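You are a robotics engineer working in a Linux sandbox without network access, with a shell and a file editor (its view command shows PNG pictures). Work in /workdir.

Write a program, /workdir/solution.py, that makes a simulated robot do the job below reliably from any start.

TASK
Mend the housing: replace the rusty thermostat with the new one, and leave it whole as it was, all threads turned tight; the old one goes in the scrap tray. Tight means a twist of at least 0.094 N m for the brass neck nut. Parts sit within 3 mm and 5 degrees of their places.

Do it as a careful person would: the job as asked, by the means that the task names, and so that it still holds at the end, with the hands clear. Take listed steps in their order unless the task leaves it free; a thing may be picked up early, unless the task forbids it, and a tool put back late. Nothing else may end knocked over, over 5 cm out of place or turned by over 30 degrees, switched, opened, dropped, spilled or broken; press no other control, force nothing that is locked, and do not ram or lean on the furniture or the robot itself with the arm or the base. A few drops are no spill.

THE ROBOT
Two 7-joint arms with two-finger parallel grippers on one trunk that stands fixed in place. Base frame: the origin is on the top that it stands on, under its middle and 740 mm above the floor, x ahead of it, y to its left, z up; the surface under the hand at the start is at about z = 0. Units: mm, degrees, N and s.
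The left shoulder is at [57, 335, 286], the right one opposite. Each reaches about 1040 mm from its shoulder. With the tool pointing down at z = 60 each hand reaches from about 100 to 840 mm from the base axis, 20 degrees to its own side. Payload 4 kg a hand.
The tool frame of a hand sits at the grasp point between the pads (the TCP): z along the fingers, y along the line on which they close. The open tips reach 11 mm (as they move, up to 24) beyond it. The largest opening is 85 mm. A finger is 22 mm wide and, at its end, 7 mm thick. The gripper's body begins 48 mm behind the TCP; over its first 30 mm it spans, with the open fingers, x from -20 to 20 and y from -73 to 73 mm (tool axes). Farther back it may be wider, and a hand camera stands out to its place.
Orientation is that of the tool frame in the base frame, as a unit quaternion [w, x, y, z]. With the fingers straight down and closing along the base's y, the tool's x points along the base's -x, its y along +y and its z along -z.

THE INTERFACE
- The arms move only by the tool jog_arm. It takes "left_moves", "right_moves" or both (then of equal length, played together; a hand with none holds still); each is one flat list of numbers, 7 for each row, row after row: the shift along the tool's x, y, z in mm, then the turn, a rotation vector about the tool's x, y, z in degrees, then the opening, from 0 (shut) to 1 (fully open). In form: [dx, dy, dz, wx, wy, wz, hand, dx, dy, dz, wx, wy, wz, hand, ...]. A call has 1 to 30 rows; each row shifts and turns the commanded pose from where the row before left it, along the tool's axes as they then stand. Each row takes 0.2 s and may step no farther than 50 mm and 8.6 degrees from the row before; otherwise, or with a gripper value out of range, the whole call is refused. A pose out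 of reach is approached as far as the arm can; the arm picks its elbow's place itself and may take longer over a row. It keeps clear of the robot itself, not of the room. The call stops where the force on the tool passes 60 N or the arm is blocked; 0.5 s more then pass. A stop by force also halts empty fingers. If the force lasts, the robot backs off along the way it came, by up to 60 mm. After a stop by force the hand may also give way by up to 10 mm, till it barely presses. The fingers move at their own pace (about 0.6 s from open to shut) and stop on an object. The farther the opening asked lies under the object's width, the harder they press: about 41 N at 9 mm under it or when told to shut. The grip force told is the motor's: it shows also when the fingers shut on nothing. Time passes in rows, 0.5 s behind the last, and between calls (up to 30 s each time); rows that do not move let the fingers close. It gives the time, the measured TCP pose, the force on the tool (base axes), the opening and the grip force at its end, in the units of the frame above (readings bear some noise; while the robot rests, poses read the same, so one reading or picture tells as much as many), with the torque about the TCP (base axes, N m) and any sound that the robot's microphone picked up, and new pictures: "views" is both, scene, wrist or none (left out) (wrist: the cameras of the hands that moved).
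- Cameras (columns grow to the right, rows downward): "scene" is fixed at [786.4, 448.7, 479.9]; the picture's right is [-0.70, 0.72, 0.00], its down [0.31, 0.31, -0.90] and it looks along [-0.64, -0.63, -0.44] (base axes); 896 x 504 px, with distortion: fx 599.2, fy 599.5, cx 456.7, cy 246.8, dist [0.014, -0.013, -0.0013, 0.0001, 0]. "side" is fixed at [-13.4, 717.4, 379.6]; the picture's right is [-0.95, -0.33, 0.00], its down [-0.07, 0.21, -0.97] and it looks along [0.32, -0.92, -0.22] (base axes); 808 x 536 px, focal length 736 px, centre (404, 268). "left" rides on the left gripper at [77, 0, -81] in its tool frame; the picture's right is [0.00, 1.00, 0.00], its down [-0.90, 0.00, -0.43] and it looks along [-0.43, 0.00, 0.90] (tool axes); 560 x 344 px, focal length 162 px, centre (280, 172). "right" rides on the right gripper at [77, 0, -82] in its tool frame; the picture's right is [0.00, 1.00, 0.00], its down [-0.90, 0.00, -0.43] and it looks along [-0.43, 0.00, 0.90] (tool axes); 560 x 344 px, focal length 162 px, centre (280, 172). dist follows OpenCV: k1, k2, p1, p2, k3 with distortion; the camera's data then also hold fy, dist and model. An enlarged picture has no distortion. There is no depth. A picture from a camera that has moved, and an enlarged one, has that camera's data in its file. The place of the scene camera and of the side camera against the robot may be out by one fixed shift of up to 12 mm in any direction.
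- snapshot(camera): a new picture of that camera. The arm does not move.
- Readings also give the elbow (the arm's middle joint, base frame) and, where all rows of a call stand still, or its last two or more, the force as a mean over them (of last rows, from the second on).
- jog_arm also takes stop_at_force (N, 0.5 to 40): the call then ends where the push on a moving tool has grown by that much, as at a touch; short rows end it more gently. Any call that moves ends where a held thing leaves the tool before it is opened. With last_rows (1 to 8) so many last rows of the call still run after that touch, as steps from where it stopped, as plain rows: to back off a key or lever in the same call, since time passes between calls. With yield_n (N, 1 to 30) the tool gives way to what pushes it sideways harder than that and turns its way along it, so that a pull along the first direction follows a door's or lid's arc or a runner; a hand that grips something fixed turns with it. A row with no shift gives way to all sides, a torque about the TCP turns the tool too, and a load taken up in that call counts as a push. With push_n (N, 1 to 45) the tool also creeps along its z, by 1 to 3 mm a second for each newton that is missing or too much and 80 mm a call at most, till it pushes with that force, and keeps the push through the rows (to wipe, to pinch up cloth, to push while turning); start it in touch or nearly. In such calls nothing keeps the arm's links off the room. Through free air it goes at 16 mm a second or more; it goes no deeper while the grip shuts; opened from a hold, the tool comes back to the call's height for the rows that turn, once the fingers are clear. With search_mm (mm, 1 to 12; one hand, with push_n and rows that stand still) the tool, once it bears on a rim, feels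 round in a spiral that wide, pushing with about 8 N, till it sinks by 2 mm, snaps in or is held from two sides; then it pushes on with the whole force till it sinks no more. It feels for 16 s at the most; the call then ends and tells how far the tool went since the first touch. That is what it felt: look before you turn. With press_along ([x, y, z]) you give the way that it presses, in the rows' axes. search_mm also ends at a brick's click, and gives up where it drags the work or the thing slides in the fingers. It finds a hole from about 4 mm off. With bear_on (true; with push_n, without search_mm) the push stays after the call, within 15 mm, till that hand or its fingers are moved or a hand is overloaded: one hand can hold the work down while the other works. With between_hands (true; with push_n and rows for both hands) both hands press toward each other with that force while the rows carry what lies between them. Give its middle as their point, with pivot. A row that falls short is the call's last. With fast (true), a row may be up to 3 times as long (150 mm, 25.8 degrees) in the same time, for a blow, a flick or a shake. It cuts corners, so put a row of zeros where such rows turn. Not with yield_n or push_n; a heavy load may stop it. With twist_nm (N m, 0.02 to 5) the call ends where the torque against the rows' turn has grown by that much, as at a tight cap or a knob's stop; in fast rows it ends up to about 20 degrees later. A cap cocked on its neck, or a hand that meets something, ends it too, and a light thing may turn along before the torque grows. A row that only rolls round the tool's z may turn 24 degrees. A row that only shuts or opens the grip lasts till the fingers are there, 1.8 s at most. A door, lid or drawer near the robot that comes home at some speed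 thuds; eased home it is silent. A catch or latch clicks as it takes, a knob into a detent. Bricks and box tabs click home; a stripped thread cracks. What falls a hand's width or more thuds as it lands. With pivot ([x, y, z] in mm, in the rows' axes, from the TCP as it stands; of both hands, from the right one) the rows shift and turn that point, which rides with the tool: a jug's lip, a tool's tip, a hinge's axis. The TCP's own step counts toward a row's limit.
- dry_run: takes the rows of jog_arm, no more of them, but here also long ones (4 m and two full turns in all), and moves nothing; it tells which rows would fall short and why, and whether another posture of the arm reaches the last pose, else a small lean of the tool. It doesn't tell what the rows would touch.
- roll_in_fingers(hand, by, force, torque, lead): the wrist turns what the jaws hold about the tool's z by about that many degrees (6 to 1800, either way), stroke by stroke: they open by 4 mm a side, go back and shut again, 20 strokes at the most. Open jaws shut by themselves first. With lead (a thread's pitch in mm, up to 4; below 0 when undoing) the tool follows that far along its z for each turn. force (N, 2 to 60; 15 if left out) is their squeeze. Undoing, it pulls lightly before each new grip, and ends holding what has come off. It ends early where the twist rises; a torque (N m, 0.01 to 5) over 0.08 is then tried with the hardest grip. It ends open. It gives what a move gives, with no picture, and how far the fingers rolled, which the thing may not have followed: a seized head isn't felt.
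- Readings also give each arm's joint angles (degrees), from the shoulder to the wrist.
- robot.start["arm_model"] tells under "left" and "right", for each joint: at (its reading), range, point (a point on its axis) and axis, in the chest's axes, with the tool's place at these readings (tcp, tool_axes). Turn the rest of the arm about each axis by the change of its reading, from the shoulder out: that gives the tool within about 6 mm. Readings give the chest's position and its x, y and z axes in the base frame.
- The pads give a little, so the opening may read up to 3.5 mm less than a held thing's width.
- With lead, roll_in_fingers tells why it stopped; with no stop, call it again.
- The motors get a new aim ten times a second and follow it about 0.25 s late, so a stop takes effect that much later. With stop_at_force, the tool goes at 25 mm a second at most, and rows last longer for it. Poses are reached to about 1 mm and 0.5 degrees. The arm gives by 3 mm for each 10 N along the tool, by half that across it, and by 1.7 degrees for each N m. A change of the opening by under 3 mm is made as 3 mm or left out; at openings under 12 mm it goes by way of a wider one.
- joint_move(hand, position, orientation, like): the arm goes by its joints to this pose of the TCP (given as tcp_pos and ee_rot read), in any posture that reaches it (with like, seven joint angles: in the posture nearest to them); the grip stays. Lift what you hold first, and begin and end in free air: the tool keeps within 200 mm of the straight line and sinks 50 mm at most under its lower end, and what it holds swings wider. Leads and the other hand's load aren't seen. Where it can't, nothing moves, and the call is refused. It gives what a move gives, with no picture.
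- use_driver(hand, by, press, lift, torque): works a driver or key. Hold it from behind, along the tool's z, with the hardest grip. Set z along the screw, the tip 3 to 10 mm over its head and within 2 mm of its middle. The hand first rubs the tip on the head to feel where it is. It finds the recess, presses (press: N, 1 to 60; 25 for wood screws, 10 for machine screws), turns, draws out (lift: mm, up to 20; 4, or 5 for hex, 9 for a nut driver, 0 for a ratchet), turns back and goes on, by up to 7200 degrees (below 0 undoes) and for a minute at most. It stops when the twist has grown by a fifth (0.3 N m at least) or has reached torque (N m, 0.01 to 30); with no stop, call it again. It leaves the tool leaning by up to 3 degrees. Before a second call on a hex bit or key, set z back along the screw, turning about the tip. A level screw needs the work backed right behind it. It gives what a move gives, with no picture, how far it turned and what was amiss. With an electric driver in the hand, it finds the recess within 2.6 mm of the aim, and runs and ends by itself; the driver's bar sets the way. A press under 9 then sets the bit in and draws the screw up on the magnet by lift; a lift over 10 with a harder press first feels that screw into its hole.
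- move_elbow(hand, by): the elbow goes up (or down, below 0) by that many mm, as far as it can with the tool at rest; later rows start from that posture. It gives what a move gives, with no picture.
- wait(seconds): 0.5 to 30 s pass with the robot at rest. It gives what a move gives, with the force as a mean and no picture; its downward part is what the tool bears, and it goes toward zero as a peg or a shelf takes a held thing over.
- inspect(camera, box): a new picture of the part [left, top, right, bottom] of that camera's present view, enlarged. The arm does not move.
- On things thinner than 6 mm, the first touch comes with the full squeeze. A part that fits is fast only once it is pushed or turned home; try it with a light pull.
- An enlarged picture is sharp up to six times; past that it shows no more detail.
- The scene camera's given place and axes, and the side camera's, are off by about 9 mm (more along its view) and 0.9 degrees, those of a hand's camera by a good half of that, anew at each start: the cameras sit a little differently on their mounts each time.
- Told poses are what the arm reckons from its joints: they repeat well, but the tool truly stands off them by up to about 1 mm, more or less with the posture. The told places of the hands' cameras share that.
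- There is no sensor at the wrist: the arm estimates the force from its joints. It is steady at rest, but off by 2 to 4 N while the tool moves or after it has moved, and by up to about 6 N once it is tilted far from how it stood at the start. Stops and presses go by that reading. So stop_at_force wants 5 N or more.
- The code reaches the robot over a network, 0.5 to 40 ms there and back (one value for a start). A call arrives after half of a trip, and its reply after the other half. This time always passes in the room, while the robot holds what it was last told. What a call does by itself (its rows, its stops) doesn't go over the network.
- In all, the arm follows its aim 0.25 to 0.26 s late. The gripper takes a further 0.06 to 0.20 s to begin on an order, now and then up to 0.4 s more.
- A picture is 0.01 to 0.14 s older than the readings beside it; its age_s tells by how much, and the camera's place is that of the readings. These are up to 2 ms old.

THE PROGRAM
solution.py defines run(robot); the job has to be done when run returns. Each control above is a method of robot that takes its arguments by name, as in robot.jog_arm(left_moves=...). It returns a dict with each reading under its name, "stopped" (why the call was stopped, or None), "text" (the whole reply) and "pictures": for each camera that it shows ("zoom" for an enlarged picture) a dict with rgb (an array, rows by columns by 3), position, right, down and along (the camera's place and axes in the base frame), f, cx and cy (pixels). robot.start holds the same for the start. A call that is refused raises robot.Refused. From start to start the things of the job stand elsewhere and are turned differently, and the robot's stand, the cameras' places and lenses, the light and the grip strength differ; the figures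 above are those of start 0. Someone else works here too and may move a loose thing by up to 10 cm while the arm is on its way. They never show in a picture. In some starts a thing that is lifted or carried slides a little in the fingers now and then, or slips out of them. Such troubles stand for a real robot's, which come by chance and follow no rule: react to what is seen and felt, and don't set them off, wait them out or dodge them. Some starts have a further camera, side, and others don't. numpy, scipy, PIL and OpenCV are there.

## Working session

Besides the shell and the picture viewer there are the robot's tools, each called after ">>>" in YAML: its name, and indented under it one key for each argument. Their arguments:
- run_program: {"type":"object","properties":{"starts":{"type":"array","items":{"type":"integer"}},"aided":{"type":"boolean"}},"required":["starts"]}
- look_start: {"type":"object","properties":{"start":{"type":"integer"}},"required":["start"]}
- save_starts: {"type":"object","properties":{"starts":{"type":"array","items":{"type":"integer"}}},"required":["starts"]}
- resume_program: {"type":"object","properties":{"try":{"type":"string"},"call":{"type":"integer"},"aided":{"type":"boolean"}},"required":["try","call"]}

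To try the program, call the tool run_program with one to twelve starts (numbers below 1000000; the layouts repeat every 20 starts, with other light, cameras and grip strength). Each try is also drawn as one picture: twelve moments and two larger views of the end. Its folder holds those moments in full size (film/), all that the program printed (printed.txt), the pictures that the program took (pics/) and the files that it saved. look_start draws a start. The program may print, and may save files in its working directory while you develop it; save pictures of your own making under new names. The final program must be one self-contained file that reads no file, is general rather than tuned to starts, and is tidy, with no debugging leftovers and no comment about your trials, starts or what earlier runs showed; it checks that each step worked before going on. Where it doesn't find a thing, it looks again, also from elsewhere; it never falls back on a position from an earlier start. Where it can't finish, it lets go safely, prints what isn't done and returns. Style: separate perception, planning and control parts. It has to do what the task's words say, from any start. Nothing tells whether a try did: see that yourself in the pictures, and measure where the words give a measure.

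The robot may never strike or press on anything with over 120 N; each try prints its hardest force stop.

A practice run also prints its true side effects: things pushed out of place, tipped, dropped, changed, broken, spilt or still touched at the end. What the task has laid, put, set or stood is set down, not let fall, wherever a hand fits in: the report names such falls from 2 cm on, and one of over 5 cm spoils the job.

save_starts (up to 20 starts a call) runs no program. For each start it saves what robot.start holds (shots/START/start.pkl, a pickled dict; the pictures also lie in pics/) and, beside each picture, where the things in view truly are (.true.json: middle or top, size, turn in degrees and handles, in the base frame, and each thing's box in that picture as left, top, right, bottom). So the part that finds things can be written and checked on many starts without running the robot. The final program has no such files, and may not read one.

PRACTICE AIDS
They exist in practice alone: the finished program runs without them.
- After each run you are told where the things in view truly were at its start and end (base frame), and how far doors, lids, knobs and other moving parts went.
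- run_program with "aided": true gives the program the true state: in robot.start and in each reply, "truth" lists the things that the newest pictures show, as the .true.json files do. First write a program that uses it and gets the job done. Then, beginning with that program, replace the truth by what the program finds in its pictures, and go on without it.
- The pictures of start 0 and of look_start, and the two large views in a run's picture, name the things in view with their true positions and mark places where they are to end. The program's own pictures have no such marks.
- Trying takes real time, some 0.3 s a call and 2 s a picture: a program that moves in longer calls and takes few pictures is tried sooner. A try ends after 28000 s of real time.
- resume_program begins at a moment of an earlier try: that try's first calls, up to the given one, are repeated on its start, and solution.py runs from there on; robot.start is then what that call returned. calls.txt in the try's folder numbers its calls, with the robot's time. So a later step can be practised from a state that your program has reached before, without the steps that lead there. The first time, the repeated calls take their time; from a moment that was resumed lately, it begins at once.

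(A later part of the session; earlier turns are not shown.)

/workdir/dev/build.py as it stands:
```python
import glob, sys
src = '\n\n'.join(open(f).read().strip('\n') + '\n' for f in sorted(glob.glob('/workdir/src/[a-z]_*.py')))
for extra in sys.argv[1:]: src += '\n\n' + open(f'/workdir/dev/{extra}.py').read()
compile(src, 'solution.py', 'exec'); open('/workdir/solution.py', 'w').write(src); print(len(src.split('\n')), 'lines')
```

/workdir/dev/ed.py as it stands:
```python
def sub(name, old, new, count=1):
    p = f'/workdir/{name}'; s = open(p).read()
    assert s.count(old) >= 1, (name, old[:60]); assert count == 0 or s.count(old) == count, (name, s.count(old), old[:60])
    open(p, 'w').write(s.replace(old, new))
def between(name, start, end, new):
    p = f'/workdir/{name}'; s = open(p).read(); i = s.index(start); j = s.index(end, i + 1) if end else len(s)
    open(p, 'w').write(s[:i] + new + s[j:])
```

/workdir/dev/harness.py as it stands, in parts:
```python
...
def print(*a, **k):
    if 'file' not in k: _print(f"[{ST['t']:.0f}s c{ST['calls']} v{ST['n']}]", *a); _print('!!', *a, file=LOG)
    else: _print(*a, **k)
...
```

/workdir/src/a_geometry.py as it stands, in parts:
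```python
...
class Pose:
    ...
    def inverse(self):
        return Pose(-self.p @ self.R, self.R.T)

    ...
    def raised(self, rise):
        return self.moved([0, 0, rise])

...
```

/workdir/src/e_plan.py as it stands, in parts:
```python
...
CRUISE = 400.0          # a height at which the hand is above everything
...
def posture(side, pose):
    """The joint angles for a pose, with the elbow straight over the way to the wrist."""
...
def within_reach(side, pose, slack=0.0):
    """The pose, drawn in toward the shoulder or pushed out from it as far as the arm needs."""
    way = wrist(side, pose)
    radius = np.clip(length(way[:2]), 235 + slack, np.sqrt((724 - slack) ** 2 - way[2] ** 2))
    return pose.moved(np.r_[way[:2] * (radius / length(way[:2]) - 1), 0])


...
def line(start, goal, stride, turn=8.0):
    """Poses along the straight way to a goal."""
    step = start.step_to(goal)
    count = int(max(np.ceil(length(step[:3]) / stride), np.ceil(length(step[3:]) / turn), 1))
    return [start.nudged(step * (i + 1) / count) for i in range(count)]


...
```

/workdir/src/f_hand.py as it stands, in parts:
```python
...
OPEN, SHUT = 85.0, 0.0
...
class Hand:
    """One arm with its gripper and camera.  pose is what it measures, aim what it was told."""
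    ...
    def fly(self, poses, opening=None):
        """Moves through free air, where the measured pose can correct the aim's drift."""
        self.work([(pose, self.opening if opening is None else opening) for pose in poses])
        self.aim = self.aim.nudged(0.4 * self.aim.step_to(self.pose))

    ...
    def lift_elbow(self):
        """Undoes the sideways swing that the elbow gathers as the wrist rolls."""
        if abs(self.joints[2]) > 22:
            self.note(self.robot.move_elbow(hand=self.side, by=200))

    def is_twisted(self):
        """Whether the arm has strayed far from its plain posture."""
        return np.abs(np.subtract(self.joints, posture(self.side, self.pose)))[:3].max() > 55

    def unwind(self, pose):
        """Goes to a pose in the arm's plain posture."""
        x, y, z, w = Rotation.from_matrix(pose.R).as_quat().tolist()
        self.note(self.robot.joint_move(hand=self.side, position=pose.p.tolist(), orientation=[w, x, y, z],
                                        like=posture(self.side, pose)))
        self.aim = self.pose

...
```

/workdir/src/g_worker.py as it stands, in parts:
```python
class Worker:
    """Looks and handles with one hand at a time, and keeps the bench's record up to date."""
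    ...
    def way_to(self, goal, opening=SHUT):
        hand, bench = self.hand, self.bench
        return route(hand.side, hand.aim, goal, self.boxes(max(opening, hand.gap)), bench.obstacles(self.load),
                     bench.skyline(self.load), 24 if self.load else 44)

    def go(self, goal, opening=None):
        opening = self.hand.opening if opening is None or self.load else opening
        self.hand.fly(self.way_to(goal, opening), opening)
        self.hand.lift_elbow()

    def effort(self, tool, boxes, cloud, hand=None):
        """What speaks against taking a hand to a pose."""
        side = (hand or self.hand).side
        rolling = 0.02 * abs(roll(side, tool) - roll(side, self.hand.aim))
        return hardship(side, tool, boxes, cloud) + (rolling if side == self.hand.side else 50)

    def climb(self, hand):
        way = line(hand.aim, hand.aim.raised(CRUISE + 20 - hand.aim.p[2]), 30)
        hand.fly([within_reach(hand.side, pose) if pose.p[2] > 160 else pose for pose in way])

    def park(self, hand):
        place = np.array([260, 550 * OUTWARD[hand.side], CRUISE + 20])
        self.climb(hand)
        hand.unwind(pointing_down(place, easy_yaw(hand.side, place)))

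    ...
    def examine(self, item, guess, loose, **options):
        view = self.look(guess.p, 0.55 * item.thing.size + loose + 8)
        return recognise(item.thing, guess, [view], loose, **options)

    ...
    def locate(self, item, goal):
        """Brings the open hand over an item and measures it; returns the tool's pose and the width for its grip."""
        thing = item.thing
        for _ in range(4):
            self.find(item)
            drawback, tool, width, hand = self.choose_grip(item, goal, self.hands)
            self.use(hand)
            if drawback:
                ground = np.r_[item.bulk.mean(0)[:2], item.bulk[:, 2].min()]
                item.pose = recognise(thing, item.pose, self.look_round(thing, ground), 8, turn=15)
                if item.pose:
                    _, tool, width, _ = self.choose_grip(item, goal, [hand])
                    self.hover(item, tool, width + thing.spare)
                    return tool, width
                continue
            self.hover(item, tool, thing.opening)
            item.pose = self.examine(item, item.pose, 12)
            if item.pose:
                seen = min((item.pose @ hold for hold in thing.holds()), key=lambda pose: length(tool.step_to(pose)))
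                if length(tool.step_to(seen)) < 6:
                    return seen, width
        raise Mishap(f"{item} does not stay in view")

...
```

```bash
cd /workdir && cp -r src src_021 && python - <<'E'
import sys; sys.path.insert(0,'dev')
from ed import *
between('src/g_worker.py', "    def go(self, goal", "    def effort(", '''    def go(self, goal, opening=None):
        hand = self.hand
        opening = hand.opening if opening is None or self.load else opening
        hand.fly(self.way_to(goal, opening), opening)
        hand.lift_elbow()
        if goal.tilt > 160 and hand.is_twisted():
            self.park(hand)
            hand.fly(self.way_to(goal, opening), opening)

''')
between('src/g_worker.py', "    def climb(self", "    def park(", '''    def climb(self, hand):
        """Goes up above everything, or as far as the arm can."""
        way = line(hand.aim, hand.aim.raised(CRUISE + 20 - hand.aim.p[2]), 30)
        hand.play([(within_reach(hand.side, pose) if pose.p[2] > 160 else pose, hand.opening) for pose in way])
        hand.aim = hand.pose

''')
sub('src/g_worker.py', "item.pose = self.examine(item, item.pose, 12)", "item.pose = self.examine(item, item.pose, 12, rise=4)")
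between('src/f_hand.py', "    def is_twisted", "    def unwind", '''    def is_twisted(self):
        """Whether the arm has strayed far from its plain posture, or its wrist has flipped over."""
        strayed = np.abs(np.subtract(self.joints, posture(self.side, self.pose)))
        return strayed[:3].max() > 55 or strayed[4] > 100

''')
E
cat > dev/inject.py <<'E'
# ---- injected slips (practice only)
INJ = dict(w=None, rng=None, armed=0., step=0, total=0)
_init = Worker.__init__
def init(self, robot):
    _init(self, robot); INJ['w'] = self
    INJ['rng'] = np.random.default_rng(int(abs(sum(robot.start['left_tcp_pos'])) * 10) + int(robot.start['pictures']['left']['rgb'].mean() * 100))
Worker.__init__ = init
_play = Hand.play
def play(self, rows, **o):
    w, rng, p = INJ['w'], INJ['rng'], INJ['armed']; INJ['armed'] = 0
    if w.load and INJ['step'] < 1 and len(rows) > 3 and rng.random() < p:
        k = int(rng.integers(1, len(rows) - 1)); INJ['step'] += 1; wide = min(self.gap + 7, OPEN)
        rows = rows[:k] + [(q, wide) for q, _ in rows[k:k + 2]]
        _play(self, rows); _play(self, [(self.aim, wide)] * 2 + [(self.aim, SHUT)]); _play(self, [(self.aim, SHUT)])
        print('INJECT', w.load, 'H', np.round(w.bench.housing.pose.inverse() @ (self.pose @ w.held.p)), 'gap', self.gap)
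        self.stopped = 'slip; x'; self.aim = self.pose; return False
    return _play(self, rows, **o)
Hand.play = play
def arm(name, p):
    f = getattr(Worker, name)
    def g(self, *a, **k):
        INJ['armed'] = p
        try: return f(self, *a, **k)
        finally: INJ['armed'] = 0
    setattr(Worker, name, g)
arm('go', .55); arm('take_up', .15)
_persist2 = persist
def persist(worker, name, *a, **k):
    INJ['step'] = 0; return _persist2(worker, name, *a, **k)
E
python dev/build.py harness inject
```

```text
1770 lines
```

>>> run_program:
  starts: [300,301,302,304,305,306,309,310,314,316,317,115]
  aided: true

```text
start 300: the program ran to its end; ended at 1292 s after 668 calls; force stops 0; side effects: none; picture: runs/022_start300/film.png
truly, at the start (base frame, mm): new thermostat middle [397.0, 87.0, 35.0], turned -8.0 degrees; outlet neck middle [218.0, 20.0, 107.0], turned -90.0 degrees; brass neck nut middle [217.0, 75.0, 81.0], turned -90.0 degrees; brass neck nut middle [217.0, -35.0, 81.0], turned -90.0 degrees; scrap tray top [340.0, -185.0, 16.0], turned -90.0 degrees; scrap tray middle [340.0, -185.0, 26.0], turned -90.0 degrees; thermostat leaflet middle [550.0, 20.0, 133.0], turned -90.0 degrees; thermostat job board middle [290.0, 20.0, 20.0], turned -90.0 degrees; water housing middle [217.0, 20.0, 49.0], turned -90.0 degrees
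truly, at the end (base frame, mm): new thermostat middle [397.0, 87.0, 35.0], turned -8.0 degrees; outlet neck middle [354.0, -16.0, 54.0], turned -107.0 degrees; brass neck nut middle [306.0, 155.0, 19.0], turned -30.0 degrees; brass neck nut middle [214.0, -130.0, 19.0], turned -60.0 degrees; rusty thermostat middle [217.0, 20.0, 59.0], turned -90.0 degrees; scrap tray top [340.0, -185.0, 16.0], turned -90.0 degrees; water housing middle [217.0, 20.0, 49.0], turned -90.0 degrees; thermostat job board middle [290.0, 20.0, 20.0], turned -90.0 degrees
[174s c68 v18] INJECT the first nut H [150.  -2.  44.] gap 0.0
[174s c68 v18] While trying to take the first nut off: slip
[324s c129 v29] INJECT the second nut H [-134.   88.  101.] gap 0.0
[324s c129 v29] While trying to take the second nut off: slip
[412s c185 v66] While trying to take the second nut off: the left hand did not get where it was sent
[414s c191 v71] While trying to take the second nut off: the left hand did not get where it was sent
[451s c215 v88] While trying to take the second nut off: the left hand did not get where it was sent
[501s c256 v107] INJECT the outlet neck H [ 46. 132.  75.] gap 0.0
[501s c256 v107] While trying to take the outlet neck off: slip
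[594s c309 v138] While trying to take the outlet neck off: the outlet neck does not stay in view
[724s c375 v178] While trying to take the outlet neck off: the outlet neck does not stay in view
[854s c443 v218] While trying to take the outlet neck off: the outlet neck does not stay in view
[985s c510 v258] While trying to take the outlet neck off: the outlet neck does not stay in view
[1126s c578 v298] While trying to take the outlet neck off: the outlet neck does not stay in view
[1192s c616 v320] While trying to take the outlet neck off: the fingers did not close well on the outlet neck
[1286s c666 v349] While trying to take the outlet neck off: the outlet neck does not stay in view
[1292s c668 v349] Not done: take the outlet neck off; put the rusty thermostat in the scrap tray; fit the new thermostat; fit the outlet neck; screw the first nut on; screw the second nut on; tighten the first nut; tighten the second nut; see that the rusty thermostat is in the scrap tray
[1292s c668 v349] end

start 301: the program ran to its end; ended at 872 s after 462 calls; force stops 0; side effects: none; picture: runs/022_start301/film.png
truly, at the start (base frame, mm): new thermostat middle [398.0, 166.0, 35.0], turned -132.0 degrees; outlet neck middle [218.0, 20.0, 107.0], turned -90.0 degrees; brass neck nut middle [217.0, 75.0, 81.0], turned -90.0 degrees; brass neck nut middle [217.0, -35.0, 81.0], turned -90.0 degrees; scrap tray top [340.0, -185.0, 16.0], turned -90.0 degrees; scrap tray middle [340.0, -185.0, 26.0], turned -90.0 degrees; thermostat leaflet middle [554.0, 10.0, 133.0], turned -90.0 degrees; thermostat job board middle [290.0, 20.0, 20.0], turned -90.0 degrees; water housing middle [217.0, 20.0, 49.0], turned -90.0 degrees
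truly, at the end (base frame, mm): new thermostat middle [217.0, 20.0, 59.0], turned -90.0 degrees; outlet neck middle [218.0, 20.0, 107.0], turned -90.0 degrees; brass neck nut middle [217.0, 75.0, 82.0], turned -45.0 degrees; brass neck nut middle [217.0, -35.0, 82.0], turned -96.0 degrees; rusty thermostat middle [339.0, -185.0, 39.0], turned -90.0 degrees; scrap tray top [340.0, -185.0, 16.0], turned -90.0 degrees; water housing middle [217.0, 20.0, 49.0], turned -90.0 degrees; thermostat leaflet middle [554.0, 10.0, 133.0], turned -90.0 degrees; thermostat job board middle [290.0, 20.0, 20.0], turned -90.0 degrees
[316s c120 v23] INJECT the second nut H [-46. 119. 148.] gap 0.0
[316s c120 v23] While trying to take the second nut off: slip
[385s c171 v41] INJECT the rusty thermostat H [205. 123. 108.] gap 0.0
[385s c171 v41] While trying to put the rusty thermostat in the scrap tray: slip
[427s c204 v52] INJECT the new thermostat H [  0.   1. 110.] gap 0.0
[427s c204 v52] While trying to fit the new thermostat: slip
[487s c253 v68] INJECT the first nut H [106.   0. 103.] gap 0.0
[487s c253 v68] While trying to screw the first nut on: slip
[653s c329 v79] INJECT the second nut H [-44. 118.  49.] gap 0.0
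[653s c329 v79] While trying to screw the second nut on: the second nut has left the fingers
[836s c426 v91] the first nut: 0.16 N m, 0.3 mm above its seat
[865s c457 v95] the second nut: 0.18 N m, 0.6 mm above its seat
[872s c462 v98] The housing is mended.
[872s c462 v98] end

start 302: the program ran to its end; ended at 956 s after 577 calls; force stops 0; side effects: none; picture: runs/022_start302/film.png
truly, at the start (base frame, mm): new thermostat middle [395.0, 79.0, 35.0], turned 177.0 degrees; outlet neck middle [268.0, 20.0, 107.0], turned -90.0 degrees; brass neck nut middle [267.0, 75.0, 81.0], turned -90.0 degrees; brass neck nut middle [267.0, -35.0, 81.0], turned -90.0 degrees; scrap tray top [390.0, -185.0, 16.0], turned -90.0 degrees; thermostat leaflet middle [600.0, 20.0, 133.0], turned -90.0 degrees; thermostat job board middle [340.0, 20.0, 20.0], turned -90.0 degrees; water housing middle [267.0, 20.0, 49.0], turned -90.0 degrees; scrap tray middle [390.0, -185.0, 26.0], turned -90.0 degrees
truly, at the end (base frame, mm): new thermostat middle [267.0, 20.0, 59.0], turned -90.0 degrees; outlet neck middle [269.0, 20.0, 107.0], turned -90.0 degrees; brass neck nut middle [267.0, 75.0, 81.0], turned -57.0 degrees; brass neck nut middle [267.0, -35.0, 81.0], turned -167.0 degrees; rusty thermostat middle [390.0, -185.0, 39.0], turned -45.0 degrees; scrap tray top [390.0, -185.0, 16.0], turned -90.0 degrees; water housing middle [267.0, 20.0, 49.0], turned -90.0 degrees; thermostat leaflet middle [600.0, 20.0, 133.0], turned -90.0 degrees; thermostat job board middle [340.0, 20.0, 20.0], turned -90.0 degrees
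[365s c145 v32] INJECT the rusty thermostat H [204. 123.  85.] gap 0.0
[365s c145 v32] While trying to put the rusty thermostat in the scrap tray: slip
[405s c178 v43] INJECT the new thermostat H [ -1.  -0. 120.] gap 0.0
[405s c178 v43] While trying to fit the new thermostat: slip
[468s c227 v59] INJECT the first nut H [141.   0. 103.] gap 0.0
[468s c227 v59] While trying to screw the first nut on: slip
[501s c253 v70] While trying to screw the first nut on: the nut does not follow the fingers
[712s c391 v76] While trying to screw the second nut on: the nut does not follow the fingers
[921s c542 v82] the first nut: 0.38 N m, -0.1 mm above its seat
[949s c572 v86] the second nut: 0.45 N m, -0.4 mm above its seat
[956s c577 v89] The housing is mended.
[956s c577 v89] end

start 304: the program ran to its end; ended at 906 s after 448 calls; force stops 0; side effects: none; picture: runs/022_start304/film.png
truly, at the start (base frame, mm): new thermostat middle [351.0, 294.0, 35.0], turned 136.0 degrees; outlet neck middle [218.0, 20.0, 107.0], turned -90.0 degrees; brass neck nut middle [217.0, 75.0, 81.0], turned -90.0 degrees; brass neck nut middle [217.0, -35.0, 81.0], turned -90.0 degrees; scrap tray top [340.0, -185.0, 16.0], turned -90.0 degrees; thermostat leaflet middle [550.0, 20.0, 133.0], turned -90.0 degrees; scrap tray middle [340.0, -185.0, 26.0], turned -90.0 degrees; thermostat job board middle [290.0, 20.0, 20.0], turned -90.0 degrees; water housing middle [217.0, 20.0, 49.0], turned -90.0 degrees
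truly, at the end (base frame, mm): new thermostat middle [351.0, 294.0, 35.0], turned 136.0 degrees; outlet neck middle [366.0, -24.0, 54.0], turned -90.0 degrees; brass neck nut middle [335.0, 65.0, 19.0], turned -60.0 degrees; brass neck nut middle [215.0, -161.0, 19.0], turned 60.0 degrees; rusty thermostat middle [216.0, 21.0, 59.0], turned -91.0 degrees; scrap tray top [340.0, -185.0, 16.0], turned -90.0 degrees; water housing middle [217.0, 20.0, 49.0], turned -90.0 degrees; thermostat job board middle [290.0, 20.0, 20.0], turned -90.0 degrees
[172s c68 v18] INJECT the first nut H [126.  -0. 108.] gap 0.0
[172s c68 v18] While trying to take the first nut off: slip
[357s c146 v34] INJECT the outlet neck H [ 44. 149.  47.] gap 34.8
[357s c146 v34] While trying to take the outlet neck off: slip
[485s c215 v74] While trying to take the outlet neck off: the fingers did not close well on the outlet neck
[544s c246 v88] While trying to take the outlet neck off: the fingers did not close well on the outlet neck
[635s c297 v117] While trying to take the outlet neck off: the outlet neck does not stay in view
[760s c362 v157] While trying to take the outlet neck off: the outlet neck does not stay in view
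[855s c413 v185] While trying to take the outlet neck off: the fingers did not close well on the outlet neck
[873s c424 v187] While trying to take the outlet neck off: the fingers did not close well on the outlet neck
[900s c445 v195] While trying to take the outlet neck off: the fingers did not close well on the outlet neck
[906s c448 v195] Not done: take the outlet neck off; put the rusty thermostat in the scrap tray; fit the new thermostat; fit the outlet neck; screw the first nut on; screw the second nut on; tighten the first nut; tighten the second nut; see that the rusty thermostat is in the scrap tray
[906s c448 v195] end

start 305: the program ran to its end; ended at 468 s after 197 calls; force stops 0; side effects: none; picture: runs/022_start305/film.png
truly, at the start (base frame, mm): new thermostat middle [457.0, 110.0, 35.0], turned 35.0 degrees; outlet neck middle [530.0, -32.0, 107.0], turned 0.0 degrees; brass neck nut middle [475.0, -33.0, 81.0], turned 0.0 degrees; brass neck nut middle [585.0, -33.0, 81.0], turned 0.0 degrees; scrap tray top [735.0, 90.0, 16.0], turned 0.0 degrees; thermostat leaflet middle [493.0, 306.0, 133.0], turned 0.0 degrees; water housing middle [530.0, -33.0, 49.0], turned 0.0 degrees; thermostat job board middle [530.0, 40.0, 20.0], turned 0.0 degrees
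truly, at the end (base frame, mm): new thermostat middle [457.0, 110.0, 35.0], turned 35.0 degrees; outlet neck middle [530.0, -32.0, 107.0], turned 0.0 degrees; brass neck nut middle [413.0, -25.0, 19.0], turned -176.0 degrees; brass neck nut middle [590.0, 85.0, 19.0], turned 60.0 degrees; scrap tray top [735.0, 90.0, 16.0], turned 0.0 degrees; water housing middle [530.0, -33.0, 49.0], turned 0.0 degrees; thermostat job board middle [530.0, 40.0, 20.0], turned 0.0 degrees
[321s c122 v23] INJECT the second nut H [-94.  -3. 116.] gap 0.0
[321s c122 v23] While trying to take the second nut off: slip
[354s c146 v36] While trying to take the second nut off: the hand met something on its way to the second nut
[372s c154 v38] While trying to take the second nut off: the hand met something on its way to the second nut
[389s c162 v40] While trying to take the second nut off: the hand met something on its way to the second nut
[406s c170 v42] While trying to take the second nut off: the hand met something on its way to the second nut
[426s c179 v44] While trying to take the second nut off: the hand met something on its way to the second nut
[445s c187 v46] While trying to take the second nut off: the hand met something on its way to the second nut
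[463s c195 v48] While trying to take the second nut off: the hand met something on its way to the second nut
[468s c197 v48] Not done: take the second nut off; take the outlet neck off; put the rusty thermostat in the scrap tray; fit the new thermostat; fit the outlet neck; screw the first nut on; screw the second nut on; tighten the first nut; tighten the second nut; see that the rusty thermostat is in the scrap tray
[468s c197 v48] end

start 306: the program ran to its end; ended at 773 s after 383 calls; force stops 0; side effects: none; picture: runs/022_start306/film.png
truly, at the start (base frame, mm): new thermostat middle [415.0, 263.0, 36.0], turned -56.0 degrees; outlet neck middle [268.0, 20.0, 107.0], turned -90.0 degrees; brass neck nut middle [267.0, 75.0, 81.0], turned -90.0 degrees; brass neck nut middle [267.0, -35.0, 81.0], turned -90.0 degrees; scrap tray top [390.0, -185.0, 16.0], turned -90.0 degrees; thermostat leaflet middle [600.0, 20.0, 133.0], turned -90.0 degrees; thermostat job board middle [340.0, 20.0, 20.0], turned -90.0 degrees; water housing middle [267.0, 20.0, 49.0], turned -90.0 degrees; scrap tray middle [390.0, -185.0, 26.0], turned -90.0 degrees
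truly, at the end (base frame, mm): new thermostat middle [267.0, 20.0, 59.0], turned -90.0 degrees; outlet neck middle [268.0, 20.0, 107.0], turned -90.0 degrees; brass neck nut middle [415.0, 39.0, 19.0], turned -29.0 degrees; brass neck nut middle [267.0, -35.0, 82.0], turned -29.0 degrees; rusty thermostat middle [390.0, -186.0, 39.0], turned -90.0 degrees; scrap tray top [390.0, -185.0, 16.0], turned -90.0 degrees; water housing middle [267.0, 20.0, 49.0], turned -90.0 degrees; thermostat job board middle [340.0, 20.0, 20.0], turned -90.0 degrees; scrap tray middle [390.0, -185.0, 26.0], turned -90.0 degrees
[218s c85 v24] INJECT the first nut H [149.  -2.  43.] gap 0.0
[218s c85 v24] While trying to take the first nut off: slip
[487s c227 v61] INJECT the first nut H [149.  -2.  49.] gap 0.0
[487s c227 v61] While trying to screw the first nut on: the first nut has left the fingers
[649s c303 v73] INJECT the second nut H [-55.  -0. 104.] gap 0.0
[649s c303 v73] While trying to screw the second nut on: slip
[712s c344 v92] While trying to screw the second nut on: the hand met something on its way to the second nut
[720s c350 v93] While trying to screw the second nut on: the hand met something on its way to the second nut
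[727s c355 v94] While trying to screw the second nut on: the hand met something on its way to the second nut
[734s c360 v95] While trying to screw the second nut on: the hand met something on its way to the second nut
[746s c368 v96] While trying to screw the second nut on: the second nut does not come free
[754s c373 v97] While trying to screw the second nut on: the hand met something on its way to the second nut
[768s c381 v98] While trying to screw the second nut on: the second nut does not come free
[773s c383 v98] Not done: screw the second nut on; tighten the first nut; tighten the second nut; see that the rusty thermostat is in the scrap tray
[773s c383 v98] end

start 309: the program ran to its end; ended at 542 s after 269 calls; force stops 0; side effects: none; picture: runs/022_start309/film.png
truly, at the start (base frame, mm): new thermostat middle [262.0, 58.0, 35.0], turned -147.0 degrees; outlet neck middle [530.0, -32.0, 107.0], turned 0.0 degrees; brass neck nut middle [475.0, -33.0, 81.0], turned 0.0 degrees; brass neck nut middle [585.0, -33.0, 81.0], turned 0.0 degrees; scrap tray top [735.0, 90.0, 16.0], turned 0.0 degrees; thermostat leaflet middle [530.0, 300.0, 133.0], turned 0.0 degrees; water housing middle [530.0, -33.0, 49.0], turned 0.0 degrees; thermostat job board middle [530.0, 40.0, 20.0], turned 0.0 degrees
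truly, at the end (base frame, mm): new thermostat middle [529.0, -34.0, 59.0], turned 180.0 degrees; outlet neck middle [508.0, 73.0, 60.0], turned -1.0 degrees; brass neck nut middle [380.0, -35.0, 19.0], turned 60.0 degrees; brass neck nut middle [590.0, 85.0, 19.0], turned 60.0 degrees; rusty thermostat middle [722.0, 90.0, 39.0], turned 0.0 degrees; scrap tray top [735.0, 90.0, 16.0], turned 0.0 degrees; water housing middle [530.0, -33.0, 49.0], turned 0.0 degrees; thermostat job board middle [530.0, 40.0, 20.0], turned 0.0 degrees
[313s c115 v23] INJECT the second nut H [-131.   -3.  116.] gap 0.0
[313s c115 v23] While trying to take the second nut off: slip
[387s c167 v41] INJECT the rusty thermostat H [188. 126. 108.] gap 0.0
[387s c167 v41] While trying to put the rusty thermostat in the scrap tray: slip
[451s c215 v58] INJECT the outlet neck H [-14.  66. 107.] gap 0.0
[451s c215 v58] While trying to fit the outlet neck: slip
[464s c224 v61] While trying to fit the outlet neck: the fingers did not close well on the outlet neck
[476s c231 v62] While trying to fit the outlet neck: the fingers did not close well on the outlet neck
[488s c238 v63] While trying to fit the outlet neck: the fingers did not close well on the outlet neck
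[500s c245 v64] While trying to fit the outlet neck: the fingers did not close well on the outlet neck
[512s c252 v65] While trying to fit the outlet neck: the fingers did not close well on the outlet neck
[524s c259 v66] While trying to fit the outlet neck: the fingers did not close well on the outlet neck
[535s c266 v67] While trying to fit the outlet neck: the fingers did not close well on the outlet neck
[542s c269 v67] Not done: fit the outlet neck; screw the first nut on; screw the second nut on; tighten the first nut; tighten the second nut; see that the rusty thermostat is in the scrap tray
[542s c269 v67] end

start 310: the program ran to its end; ended at 1037 s after 572 calls; force stops 0; side effects: none; picture: runs/022_start310/film.png
truly, at the start (base frame, mm): new thermostat middle [405.0, 117.0, 35.0], turned 72.0 degrees; outlet neck middle [430.0, -32.0, 107.0], turned 0.0 degrees; brass neck nut middle [375.0, -33.0, 81.0], turned 0.0 degrees; brass neck nut middle [485.0, -33.0, 81.0], turned 0.0 degrees; scrap tray top [635.0, 90.0, 16.0], turned 0.0 degrees; thermostat leaflet middle [430.0, 300.0, 133.0], turned 0.0 degrees; water housing middle [430.0, -33.0, 49.0], turned 0.0 degrees; thermostat job board middle [430.0, 40.0, 20.0], turned 0.0 degrees
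truly, at the end (base frame, mm): new thermostat middle [430.0, -33.0, 59.0], turned -180.0 degrees; outlet neck middle [430.0, -32.0, 107.0], turned 0.0 degrees; brass neck nut middle [375.0, -32.0, 81.0], turned 95.0 degrees; brass neck nut middle [485.0, -33.0, 81.0], turned 44.0 degrees; rusty thermostat middle [635.0, 90.0, 39.0], turned 0.0 degrees; scrap tray top [635.0, 90.0, 16.0], turned 0.0 degrees; water housing middle [430.0, -33.0, 49.0], turned 0.0 degrees; thermostat leaflet middle [430.0, 300.0, 133.0], turned 0.0 degrees; thermostat job board middle [430.0, 40.0, 20.0], turned 0.0 degrees
[317s c119 v23] INJECT the second nut H [-150.   -2.   53.] gap 0.0
[317s c119 v23] While trying to take the second nut off: slip
[358s c151 v35] INJECT the outlet neck H [ -1.  -0. 104.] gap 34.7
[358s c151 v35] While trying to take the outlet neck off: the outlet neck has left the fingers
[403s c181 v44] INJECT the rusty thermostat H [ 58.  22. 129.] gap 0.0
[403s c181 v44] While trying to put the rusty thermostat in the scrap tray: slip
[443s c213 v55] INJECT the new thermostat H [ -1.  35. 128.] gap 0.0
[443s c213 v55] While trying to fit the new thermostat: slip
[775s c385 v95] INJECT the second nut H [-149.   -2.   33.] gap 0.0
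[775s c385 v95] While trying to screw the second nut on: None has left the fingers
[807s c408 v103] While trying to screw the second nut on: the nut does not follow the fingers
[1001s c537 v109] the first nut: 0.32 N m, 0.3 mm above its seat
[1030s c567 v113] the second nut: 0.39 N m, 0.6 mm above its seat
[1037s c572 v116] The housing is mended.
[1037s c572 v116] end

start 314: the program ran to its end; ended at 620 s after 280 calls; force stops 0; side effects: none; picture: runs/022_start314/film.png
truly, at the start (base frame, mm): new thermostat middle [433.0, 94.0, 35.0], turned 154.0 degrees; outlet neck middle [430.0, -32.0, 107.0], turned 0.0 degrees; brass neck nut middle [375.0, -33.0, 81.0], turned 0.0 degrees; brass neck nut middle [485.0, -33.0, 81.0], turned 0.0 degrees; scrap tray top [635.0, 90.0, 16.0], turned 0.0 degrees; thermostat leaflet middle [430.0, 300.0, 133.0], turned 0.0 degrees; water housing middle [430.0, -33.0, 49.0], turned 0.0 degrees; thermostat job board middle [430.0, 40.0, 20.0], turned 0.0 degrees
truly, at the end (base frame, mm): new thermostat middle [433.0, 94.0, 35.0], turned 154.0 degrees; outlet neck middle [205.0, -5.0, 54.0], turned -90.0 degrees; brass neck nut middle [280.0, -35.0, 19.0], turned 0.0 degrees; brass neck nut middle [580.0, -35.0, 19.0], turned 30.0 degrees; rusty thermostat middle [537.0, 54.0, 33.0], turned -104.0 degrees; scrap tray top [635.0, 91.0, 16.0], turned 0.0 degrees; water housing middle [430.0, -33.0, 49.0], turned 0.0 degrees; scrap tray middle [635.0, 91.0, 26.0], turned 0.0 degrees; thermostat job board middle [430.0, 40.0, 20.0], turned 0.0 degrees; thermostat leaflet middle [430.0, 300.0, 133.0], turned 0.0 degrees
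[176s c70 v18] INJECT the first nut H [112.  -3. 108.] gap 0.0
[176s c70 v18] While trying to take the first nut off: slip
[344s c141 v30] INJECT the second nut H [-150.   -2.  116.] gap 0.0
[344s c141 v30] While trying to take the second nut off: slip
[386s c173 v42] INJECT the outlet neck H [-1. -1. 99.] gap 34.4
[386s c173 v42] While trying to take the outlet neck off: the outlet neck has left the fingers
[432s c204 v51] INJECT the rusty thermostat H [ 96.  42. 129.] gap 0.0
[432s c204 v51] While trying to put the rusty thermostat in the scrap tray: slip
[474s c224 v60] While trying to put the rusty thermostat in the scrap tray: the hand met something on its way to the rusty thermostat
[497s c233 v62] While trying to put the rusty thermostat in the scrap tray: the hand met something on its way to the rusty thermostat
[520s c242 v64] While trying to put the rusty thermostat in the scrap tray: the hand met something on its way to the rusty thermostat
[543s c251 v66] While trying to put the rusty thermostat in the scrap tray: the hand met something on its way to the rusty thermostat
[566s c260 v68] While trying to put the rusty thermostat in the scrap tray: the hand met something on its way to the rusty thermostat
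[590s c269 v70] While trying to put the rusty thermostat in the scrap tray: the hand met something on its way to the rusty thermostat
[613s c278 v72] While trying to put the rusty thermostat in the scrap tray: the hand met something on its way to the rusty thermostat
[620s c280 v72] Not done: put the rusty thermostat in the scrap tray; fit the new thermostat; fit the outlet neck; screw the first nut on; screw the second nut on; tighten the first nut; tighten the second nut; see that the rusty thermostat is in the scrap tray
[620s c280 v72] end

start 316: the program ran to its end; ended at 1357 s after 604 calls; force stops 0; side effects: none; picture: runs/022_start316/film.png
truly, at the start (base frame, mm): new thermostat middle [390.0, 266.0, 36.0], turned 171.0 degrees; outlet neck middle [268.0, 20.0, 107.0], turned -90.0 degrees; brass neck nut middle [267.0, 75.0, 81.0], turned -90.0 degrees; brass neck nut middle [267.0, -35.0, 81.0], turned -90.0 degrees; scrap tray top [390.0, -185.0, 16.0], turned -90.0 degrees; scrap tray middle [390.0, -185.0, 26.0], turned -90.0 degrees; thermostat leaflet middle [600.0, 20.0, 133.0], turned -90.0 degrees; water housing middle [267.0, 20.0, 49.0], turned -90.0 degrees; thermostat job board middle [340.0, 20.0, 20.0], turned -90.0 degrees
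truly, at the end (base frame, mm): new thermostat middle [390.0, 266.0, 36.0], turned 171.0 degrees; outlet neck middle [415.0, 20.0, 54.0], turned 90.0 degrees; brass neck nut middle [311.0, 170.0, 19.0], turned -60.0 degrees; brass neck nut middle [265.0, -130.0, 19.0], turned -60.0 degrees; rusty thermostat middle [380.0, -154.0, 39.0], turned -107.0 degrees; scrap tray top [390.0, -185.0, 16.0], turned -90.0 degrees; thermostat leaflet middle [600.0, 20.0, 133.0], turned -90.0 degrees; water housing middle [267.0, 20.0, 49.0], turned -90.0 degrees; thermostat job board middle [340.0, 20.0, 20.0], turned -90.0 degrees; scrap tray middle [390.0, -185.0, 26.0], turned -90.0 degrees
[186s c86 v18] INJECT the first nut H [148.  -3.  43.] gap 0.0
[186s c86 v18] While trying to take the first nut off: slip
[339s c149 v29] INJECT the second nut H [-150.   43.   64.] gap 0.0
[339s c149 v29] While trying to take the second nut off: slip
[411s c203 v47] INJECT the rusty thermostat H [206. 124. 119.] gap 0.0
[411s c203 v47] While trying to put the rusty thermostat in the scrap tray: slip
[517s c255 v79] While trying to put the rusty thermostat in the scrap tray: the rusty thermostat is not to be seen
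[674s c318 v116] While trying to put the rusty thermostat in the scrap tray: the rusty thermostat is not to be seen
[791s c371 v148] While trying to put the rusty thermostat in the scrap tray: the rusty thermostat is not to be seen
[943s c434 v185] While trying to put the rusty thermostat in the scrap tray: the rusty thermostat is not to be seen
[1076s c487 v218] While trying to put the rusty thermostat in the scrap tray: the rusty thermostat is not to be seen
[1225s c550 v258] While trying to put the rusty thermostat in the scrap tray: the rusty thermostat is not to be seen
[1354s c603 v290] While trying to put the rusty thermostat in the scrap tray: the rusty thermostat is not to be seen
[1357s c604 v290] Not done: put the rusty thermostat in the scrap tray; fit the new thermostat; fit the outlet neck; screw the first nut on; screw the second nut on; tighten the first nut; tighten the second nut; see that the rusty thermostat is in the scrap tray
[1357s c604 v290] end

start 317: the program ran to its end; ended at 1277 s after 628 calls; force stops 0; side effects: none; picture: runs/022_start317/film.png
truly, at the start (base frame, mm): new thermostat middle [408.0, 222.0, 36.0], turned -77.0 degrees; outlet neck middle [218.0, 20.0, 107.0], turned -90.0 degrees; brass neck nut middle [217.0, 75.0, 81.0], turned -90.0 degrees; brass neck nut middle [217.0, -35.0, 81.0], turned -90.0 degrees; scrap tray top [340.0, -185.0, 16.0], turned -90.0 degrees; thermostat leaflet middle [550.0, 20.0, 133.0], turned -90.0 degrees; scrap tray middle [340.0, -185.0, 26.0], turned -90.0 degrees; thermostat job board middle [290.0, 20.0, 20.0], turned -90.0 degrees; water housing middle [217.0, 20.0, 49.0], turned -90.0 degrees
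truly, at the end (base frame, mm): new thermostat middle [217.0, 20.0, 59.0], turned -90.0 degrees; outlet neck middle [218.0, 21.0, 107.0], turned -89.0 degrees; brass neck nut middle [381.0, 64.0, 19.0], turned -151.0 degrees; brass neck nut middle [235.0, -62.0, 31.0], turned -179.0 degrees; rusty thermostat middle [341.0, -185.0, 39.0], turned -45.0 degrees; scrap tray top [340.0, -185.0, 16.0], turned -90.0 degrees; water housing middle [217.0, 20.0, 49.0], turned -90.0 degrees; thermostat job board middle [290.0, 20.0, 20.0], turned -90.0 degrees; scrap tray middle [340.0, -185.0, 26.0], turned -90.0 degrees
[173s c67 v18] INJECT the first nut H [150.  -3.  44.] gap 0.0
[173s c67 v18] While trying to take the first nut off: slip
[452s c192 v57] INJECT the second nut H [-45. 119. 125.] gap 0.0
[452s c192 v57] While trying to take the second nut off: slip
[555s c261 v86] INJECT the outlet neck H [195.  -2.  58.] gap 34.9
[555s c261 v86] While trying to take the outlet neck off: slip
[611s c302 v101] INJECT the rusty thermostat H [204. 126. 129.] gap 0.0
[611s c302 v101] While trying to put the rusty thermostat in the scrap tray: slip
[748s c363 v139] While trying to put the rusty thermostat in the scrap tray: the rusty thermostat is not to be seen
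[888s c424 v176] While trying to put the rusty thermostat in the scrap tray: the rusty thermostat is not to be seen
[1096s c536 v219] INJECT the first nut H [ 55.   0. 103.] gap 0.0
[1096s c536 v219] While trying to screw the first nut on: slip
[1127s c560 v232] While trying to screw the first nut on: the hand met something on its way to the first nut
[1151s c571 v234] While trying to screw the first nut on: the hand met something on its way to the first nut
[1175s c582 v236] While trying to screw the first nut on: the hand met something on its way to the first nut
[1198s c593 v238] While trying to screw the first nut on: the hand met something on its way to the first nut
[1223s c604 v240] While trying to screw the first nut on: the hand met something on its way to the first nut
[1247s c615 v242] While trying to screw the first nut on: the hand met something on its way to the first nut
[1271s c626 v244] While trying to screw the first nut on: the hand met something on its way to the first nut
[1277s c628 v244] Not done: screw the first nut on; screw the second nut on; tighten the first nut; tighten the second nut; see that the rusty thermostat is in the scrap tray
[1277s c628 v244] end

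start 115: the program ran to its end; ended at 1511 s after 699 calls; force stops 0; side effects: none; picture: runs/022_start115/film.png
truly, at the start (base frame, mm): new thermostat middle [436.0, 287.0, 35.0], turned 103.0 degrees; outlet neck middle [218.0, 20.0, 107.0], turned -90.0 degrees; brass neck nut middle [217.0, 75.0, 81.0], turned -90.0 degrees; brass neck nut middle [217.0, -35.0, 81.0], turned -90.0 degrees; scrap tray top [340.0, -185.0, 16.0], turned -90.0 degrees; scrap tray middle [340.0, -185.0, 26.0], turned -90.0 degrees; thermostat leaflet middle [550.0, 20.0, 133.0], turned -90.0 degrees; thermostat job board middle [290.0, 20.0, 20.0], turned -90.0 degrees; water housing middle [217.0, 20.0, 49.0], turned -90.0 degrees
truly, at the end (base frame, mm): new thermostat middle [227.0, -202.0, 35.0], turned -8.0 degrees; outlet neck middle [366.0, -24.0, 54.0], turned -90.0 degrees; brass neck nut middle [336.0, 64.0, 19.0], turned -59.0 degrees; brass neck nut middle [215.0, -130.0, 19.0], turned -60.0 degrees; rusty thermostat middle [340.0, -186.0, 39.0], turned -90.0 degrees; scrap tray top [340.0, -185.0, 16.0], turned -90.0 degrees; scrap tray middle [340.0, -185.0, 26.0], turned -90.0 degrees
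[175s c68 v18] INJECT the first nut H [150.  -1.  76.] gap 0.0
[175s c68 v18] While trying to take the first nut off: slip
[333s c134 v29] INJECT the second nut H [-45. 118. 148.] gap 0.0
[333s c134 v29] While trying to take the second nut off: slip
[346s c147 v36] While trying to take the second nut off: the hand met something on its way to the second nut
[389s c175 v43] INJECT the outlet neck H [  1.  19. 113.] gap 35.5
[389s c175 v43] While trying to take the outlet neck off: slip
[461s c224 v59] INJECT the new thermostat H [ -9.  20. 129.] gap 0.0
[461s c224 v59] While trying to fit the new thermostat: slip
[530s c256 v76] While trying to fit the new thermostat: the left hand did not get where it was sent
[753s c341 v122] While trying to fit the new thermostat: the left hand did not get where it was sent
[1031s c459 v184] While trying to fit the new thermostat: the new thermostat does not stay in view
[1124s c507 v215] While trying to fit the new thermostat: the new thermostat does not stay in view
[1219s c557 v246] While trying to fit the new thermostat: the new thermostat does not stay in view
[1416s c648 v303] While trying to fit the new thermostat: the new thermostat does not stay in view
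[1505s c697 v334] While trying to fit the new thermostat: the new thermostat does not stay in view
[1511s c699 v334] Not done: fit the new thermostat; fit the outlet neck; screw the first nut on; screw the second nut on; tighten the first nut; tighten the second nut; see that the rusty thermostat is in the scrap tray
[1511s c699 v334] end
```

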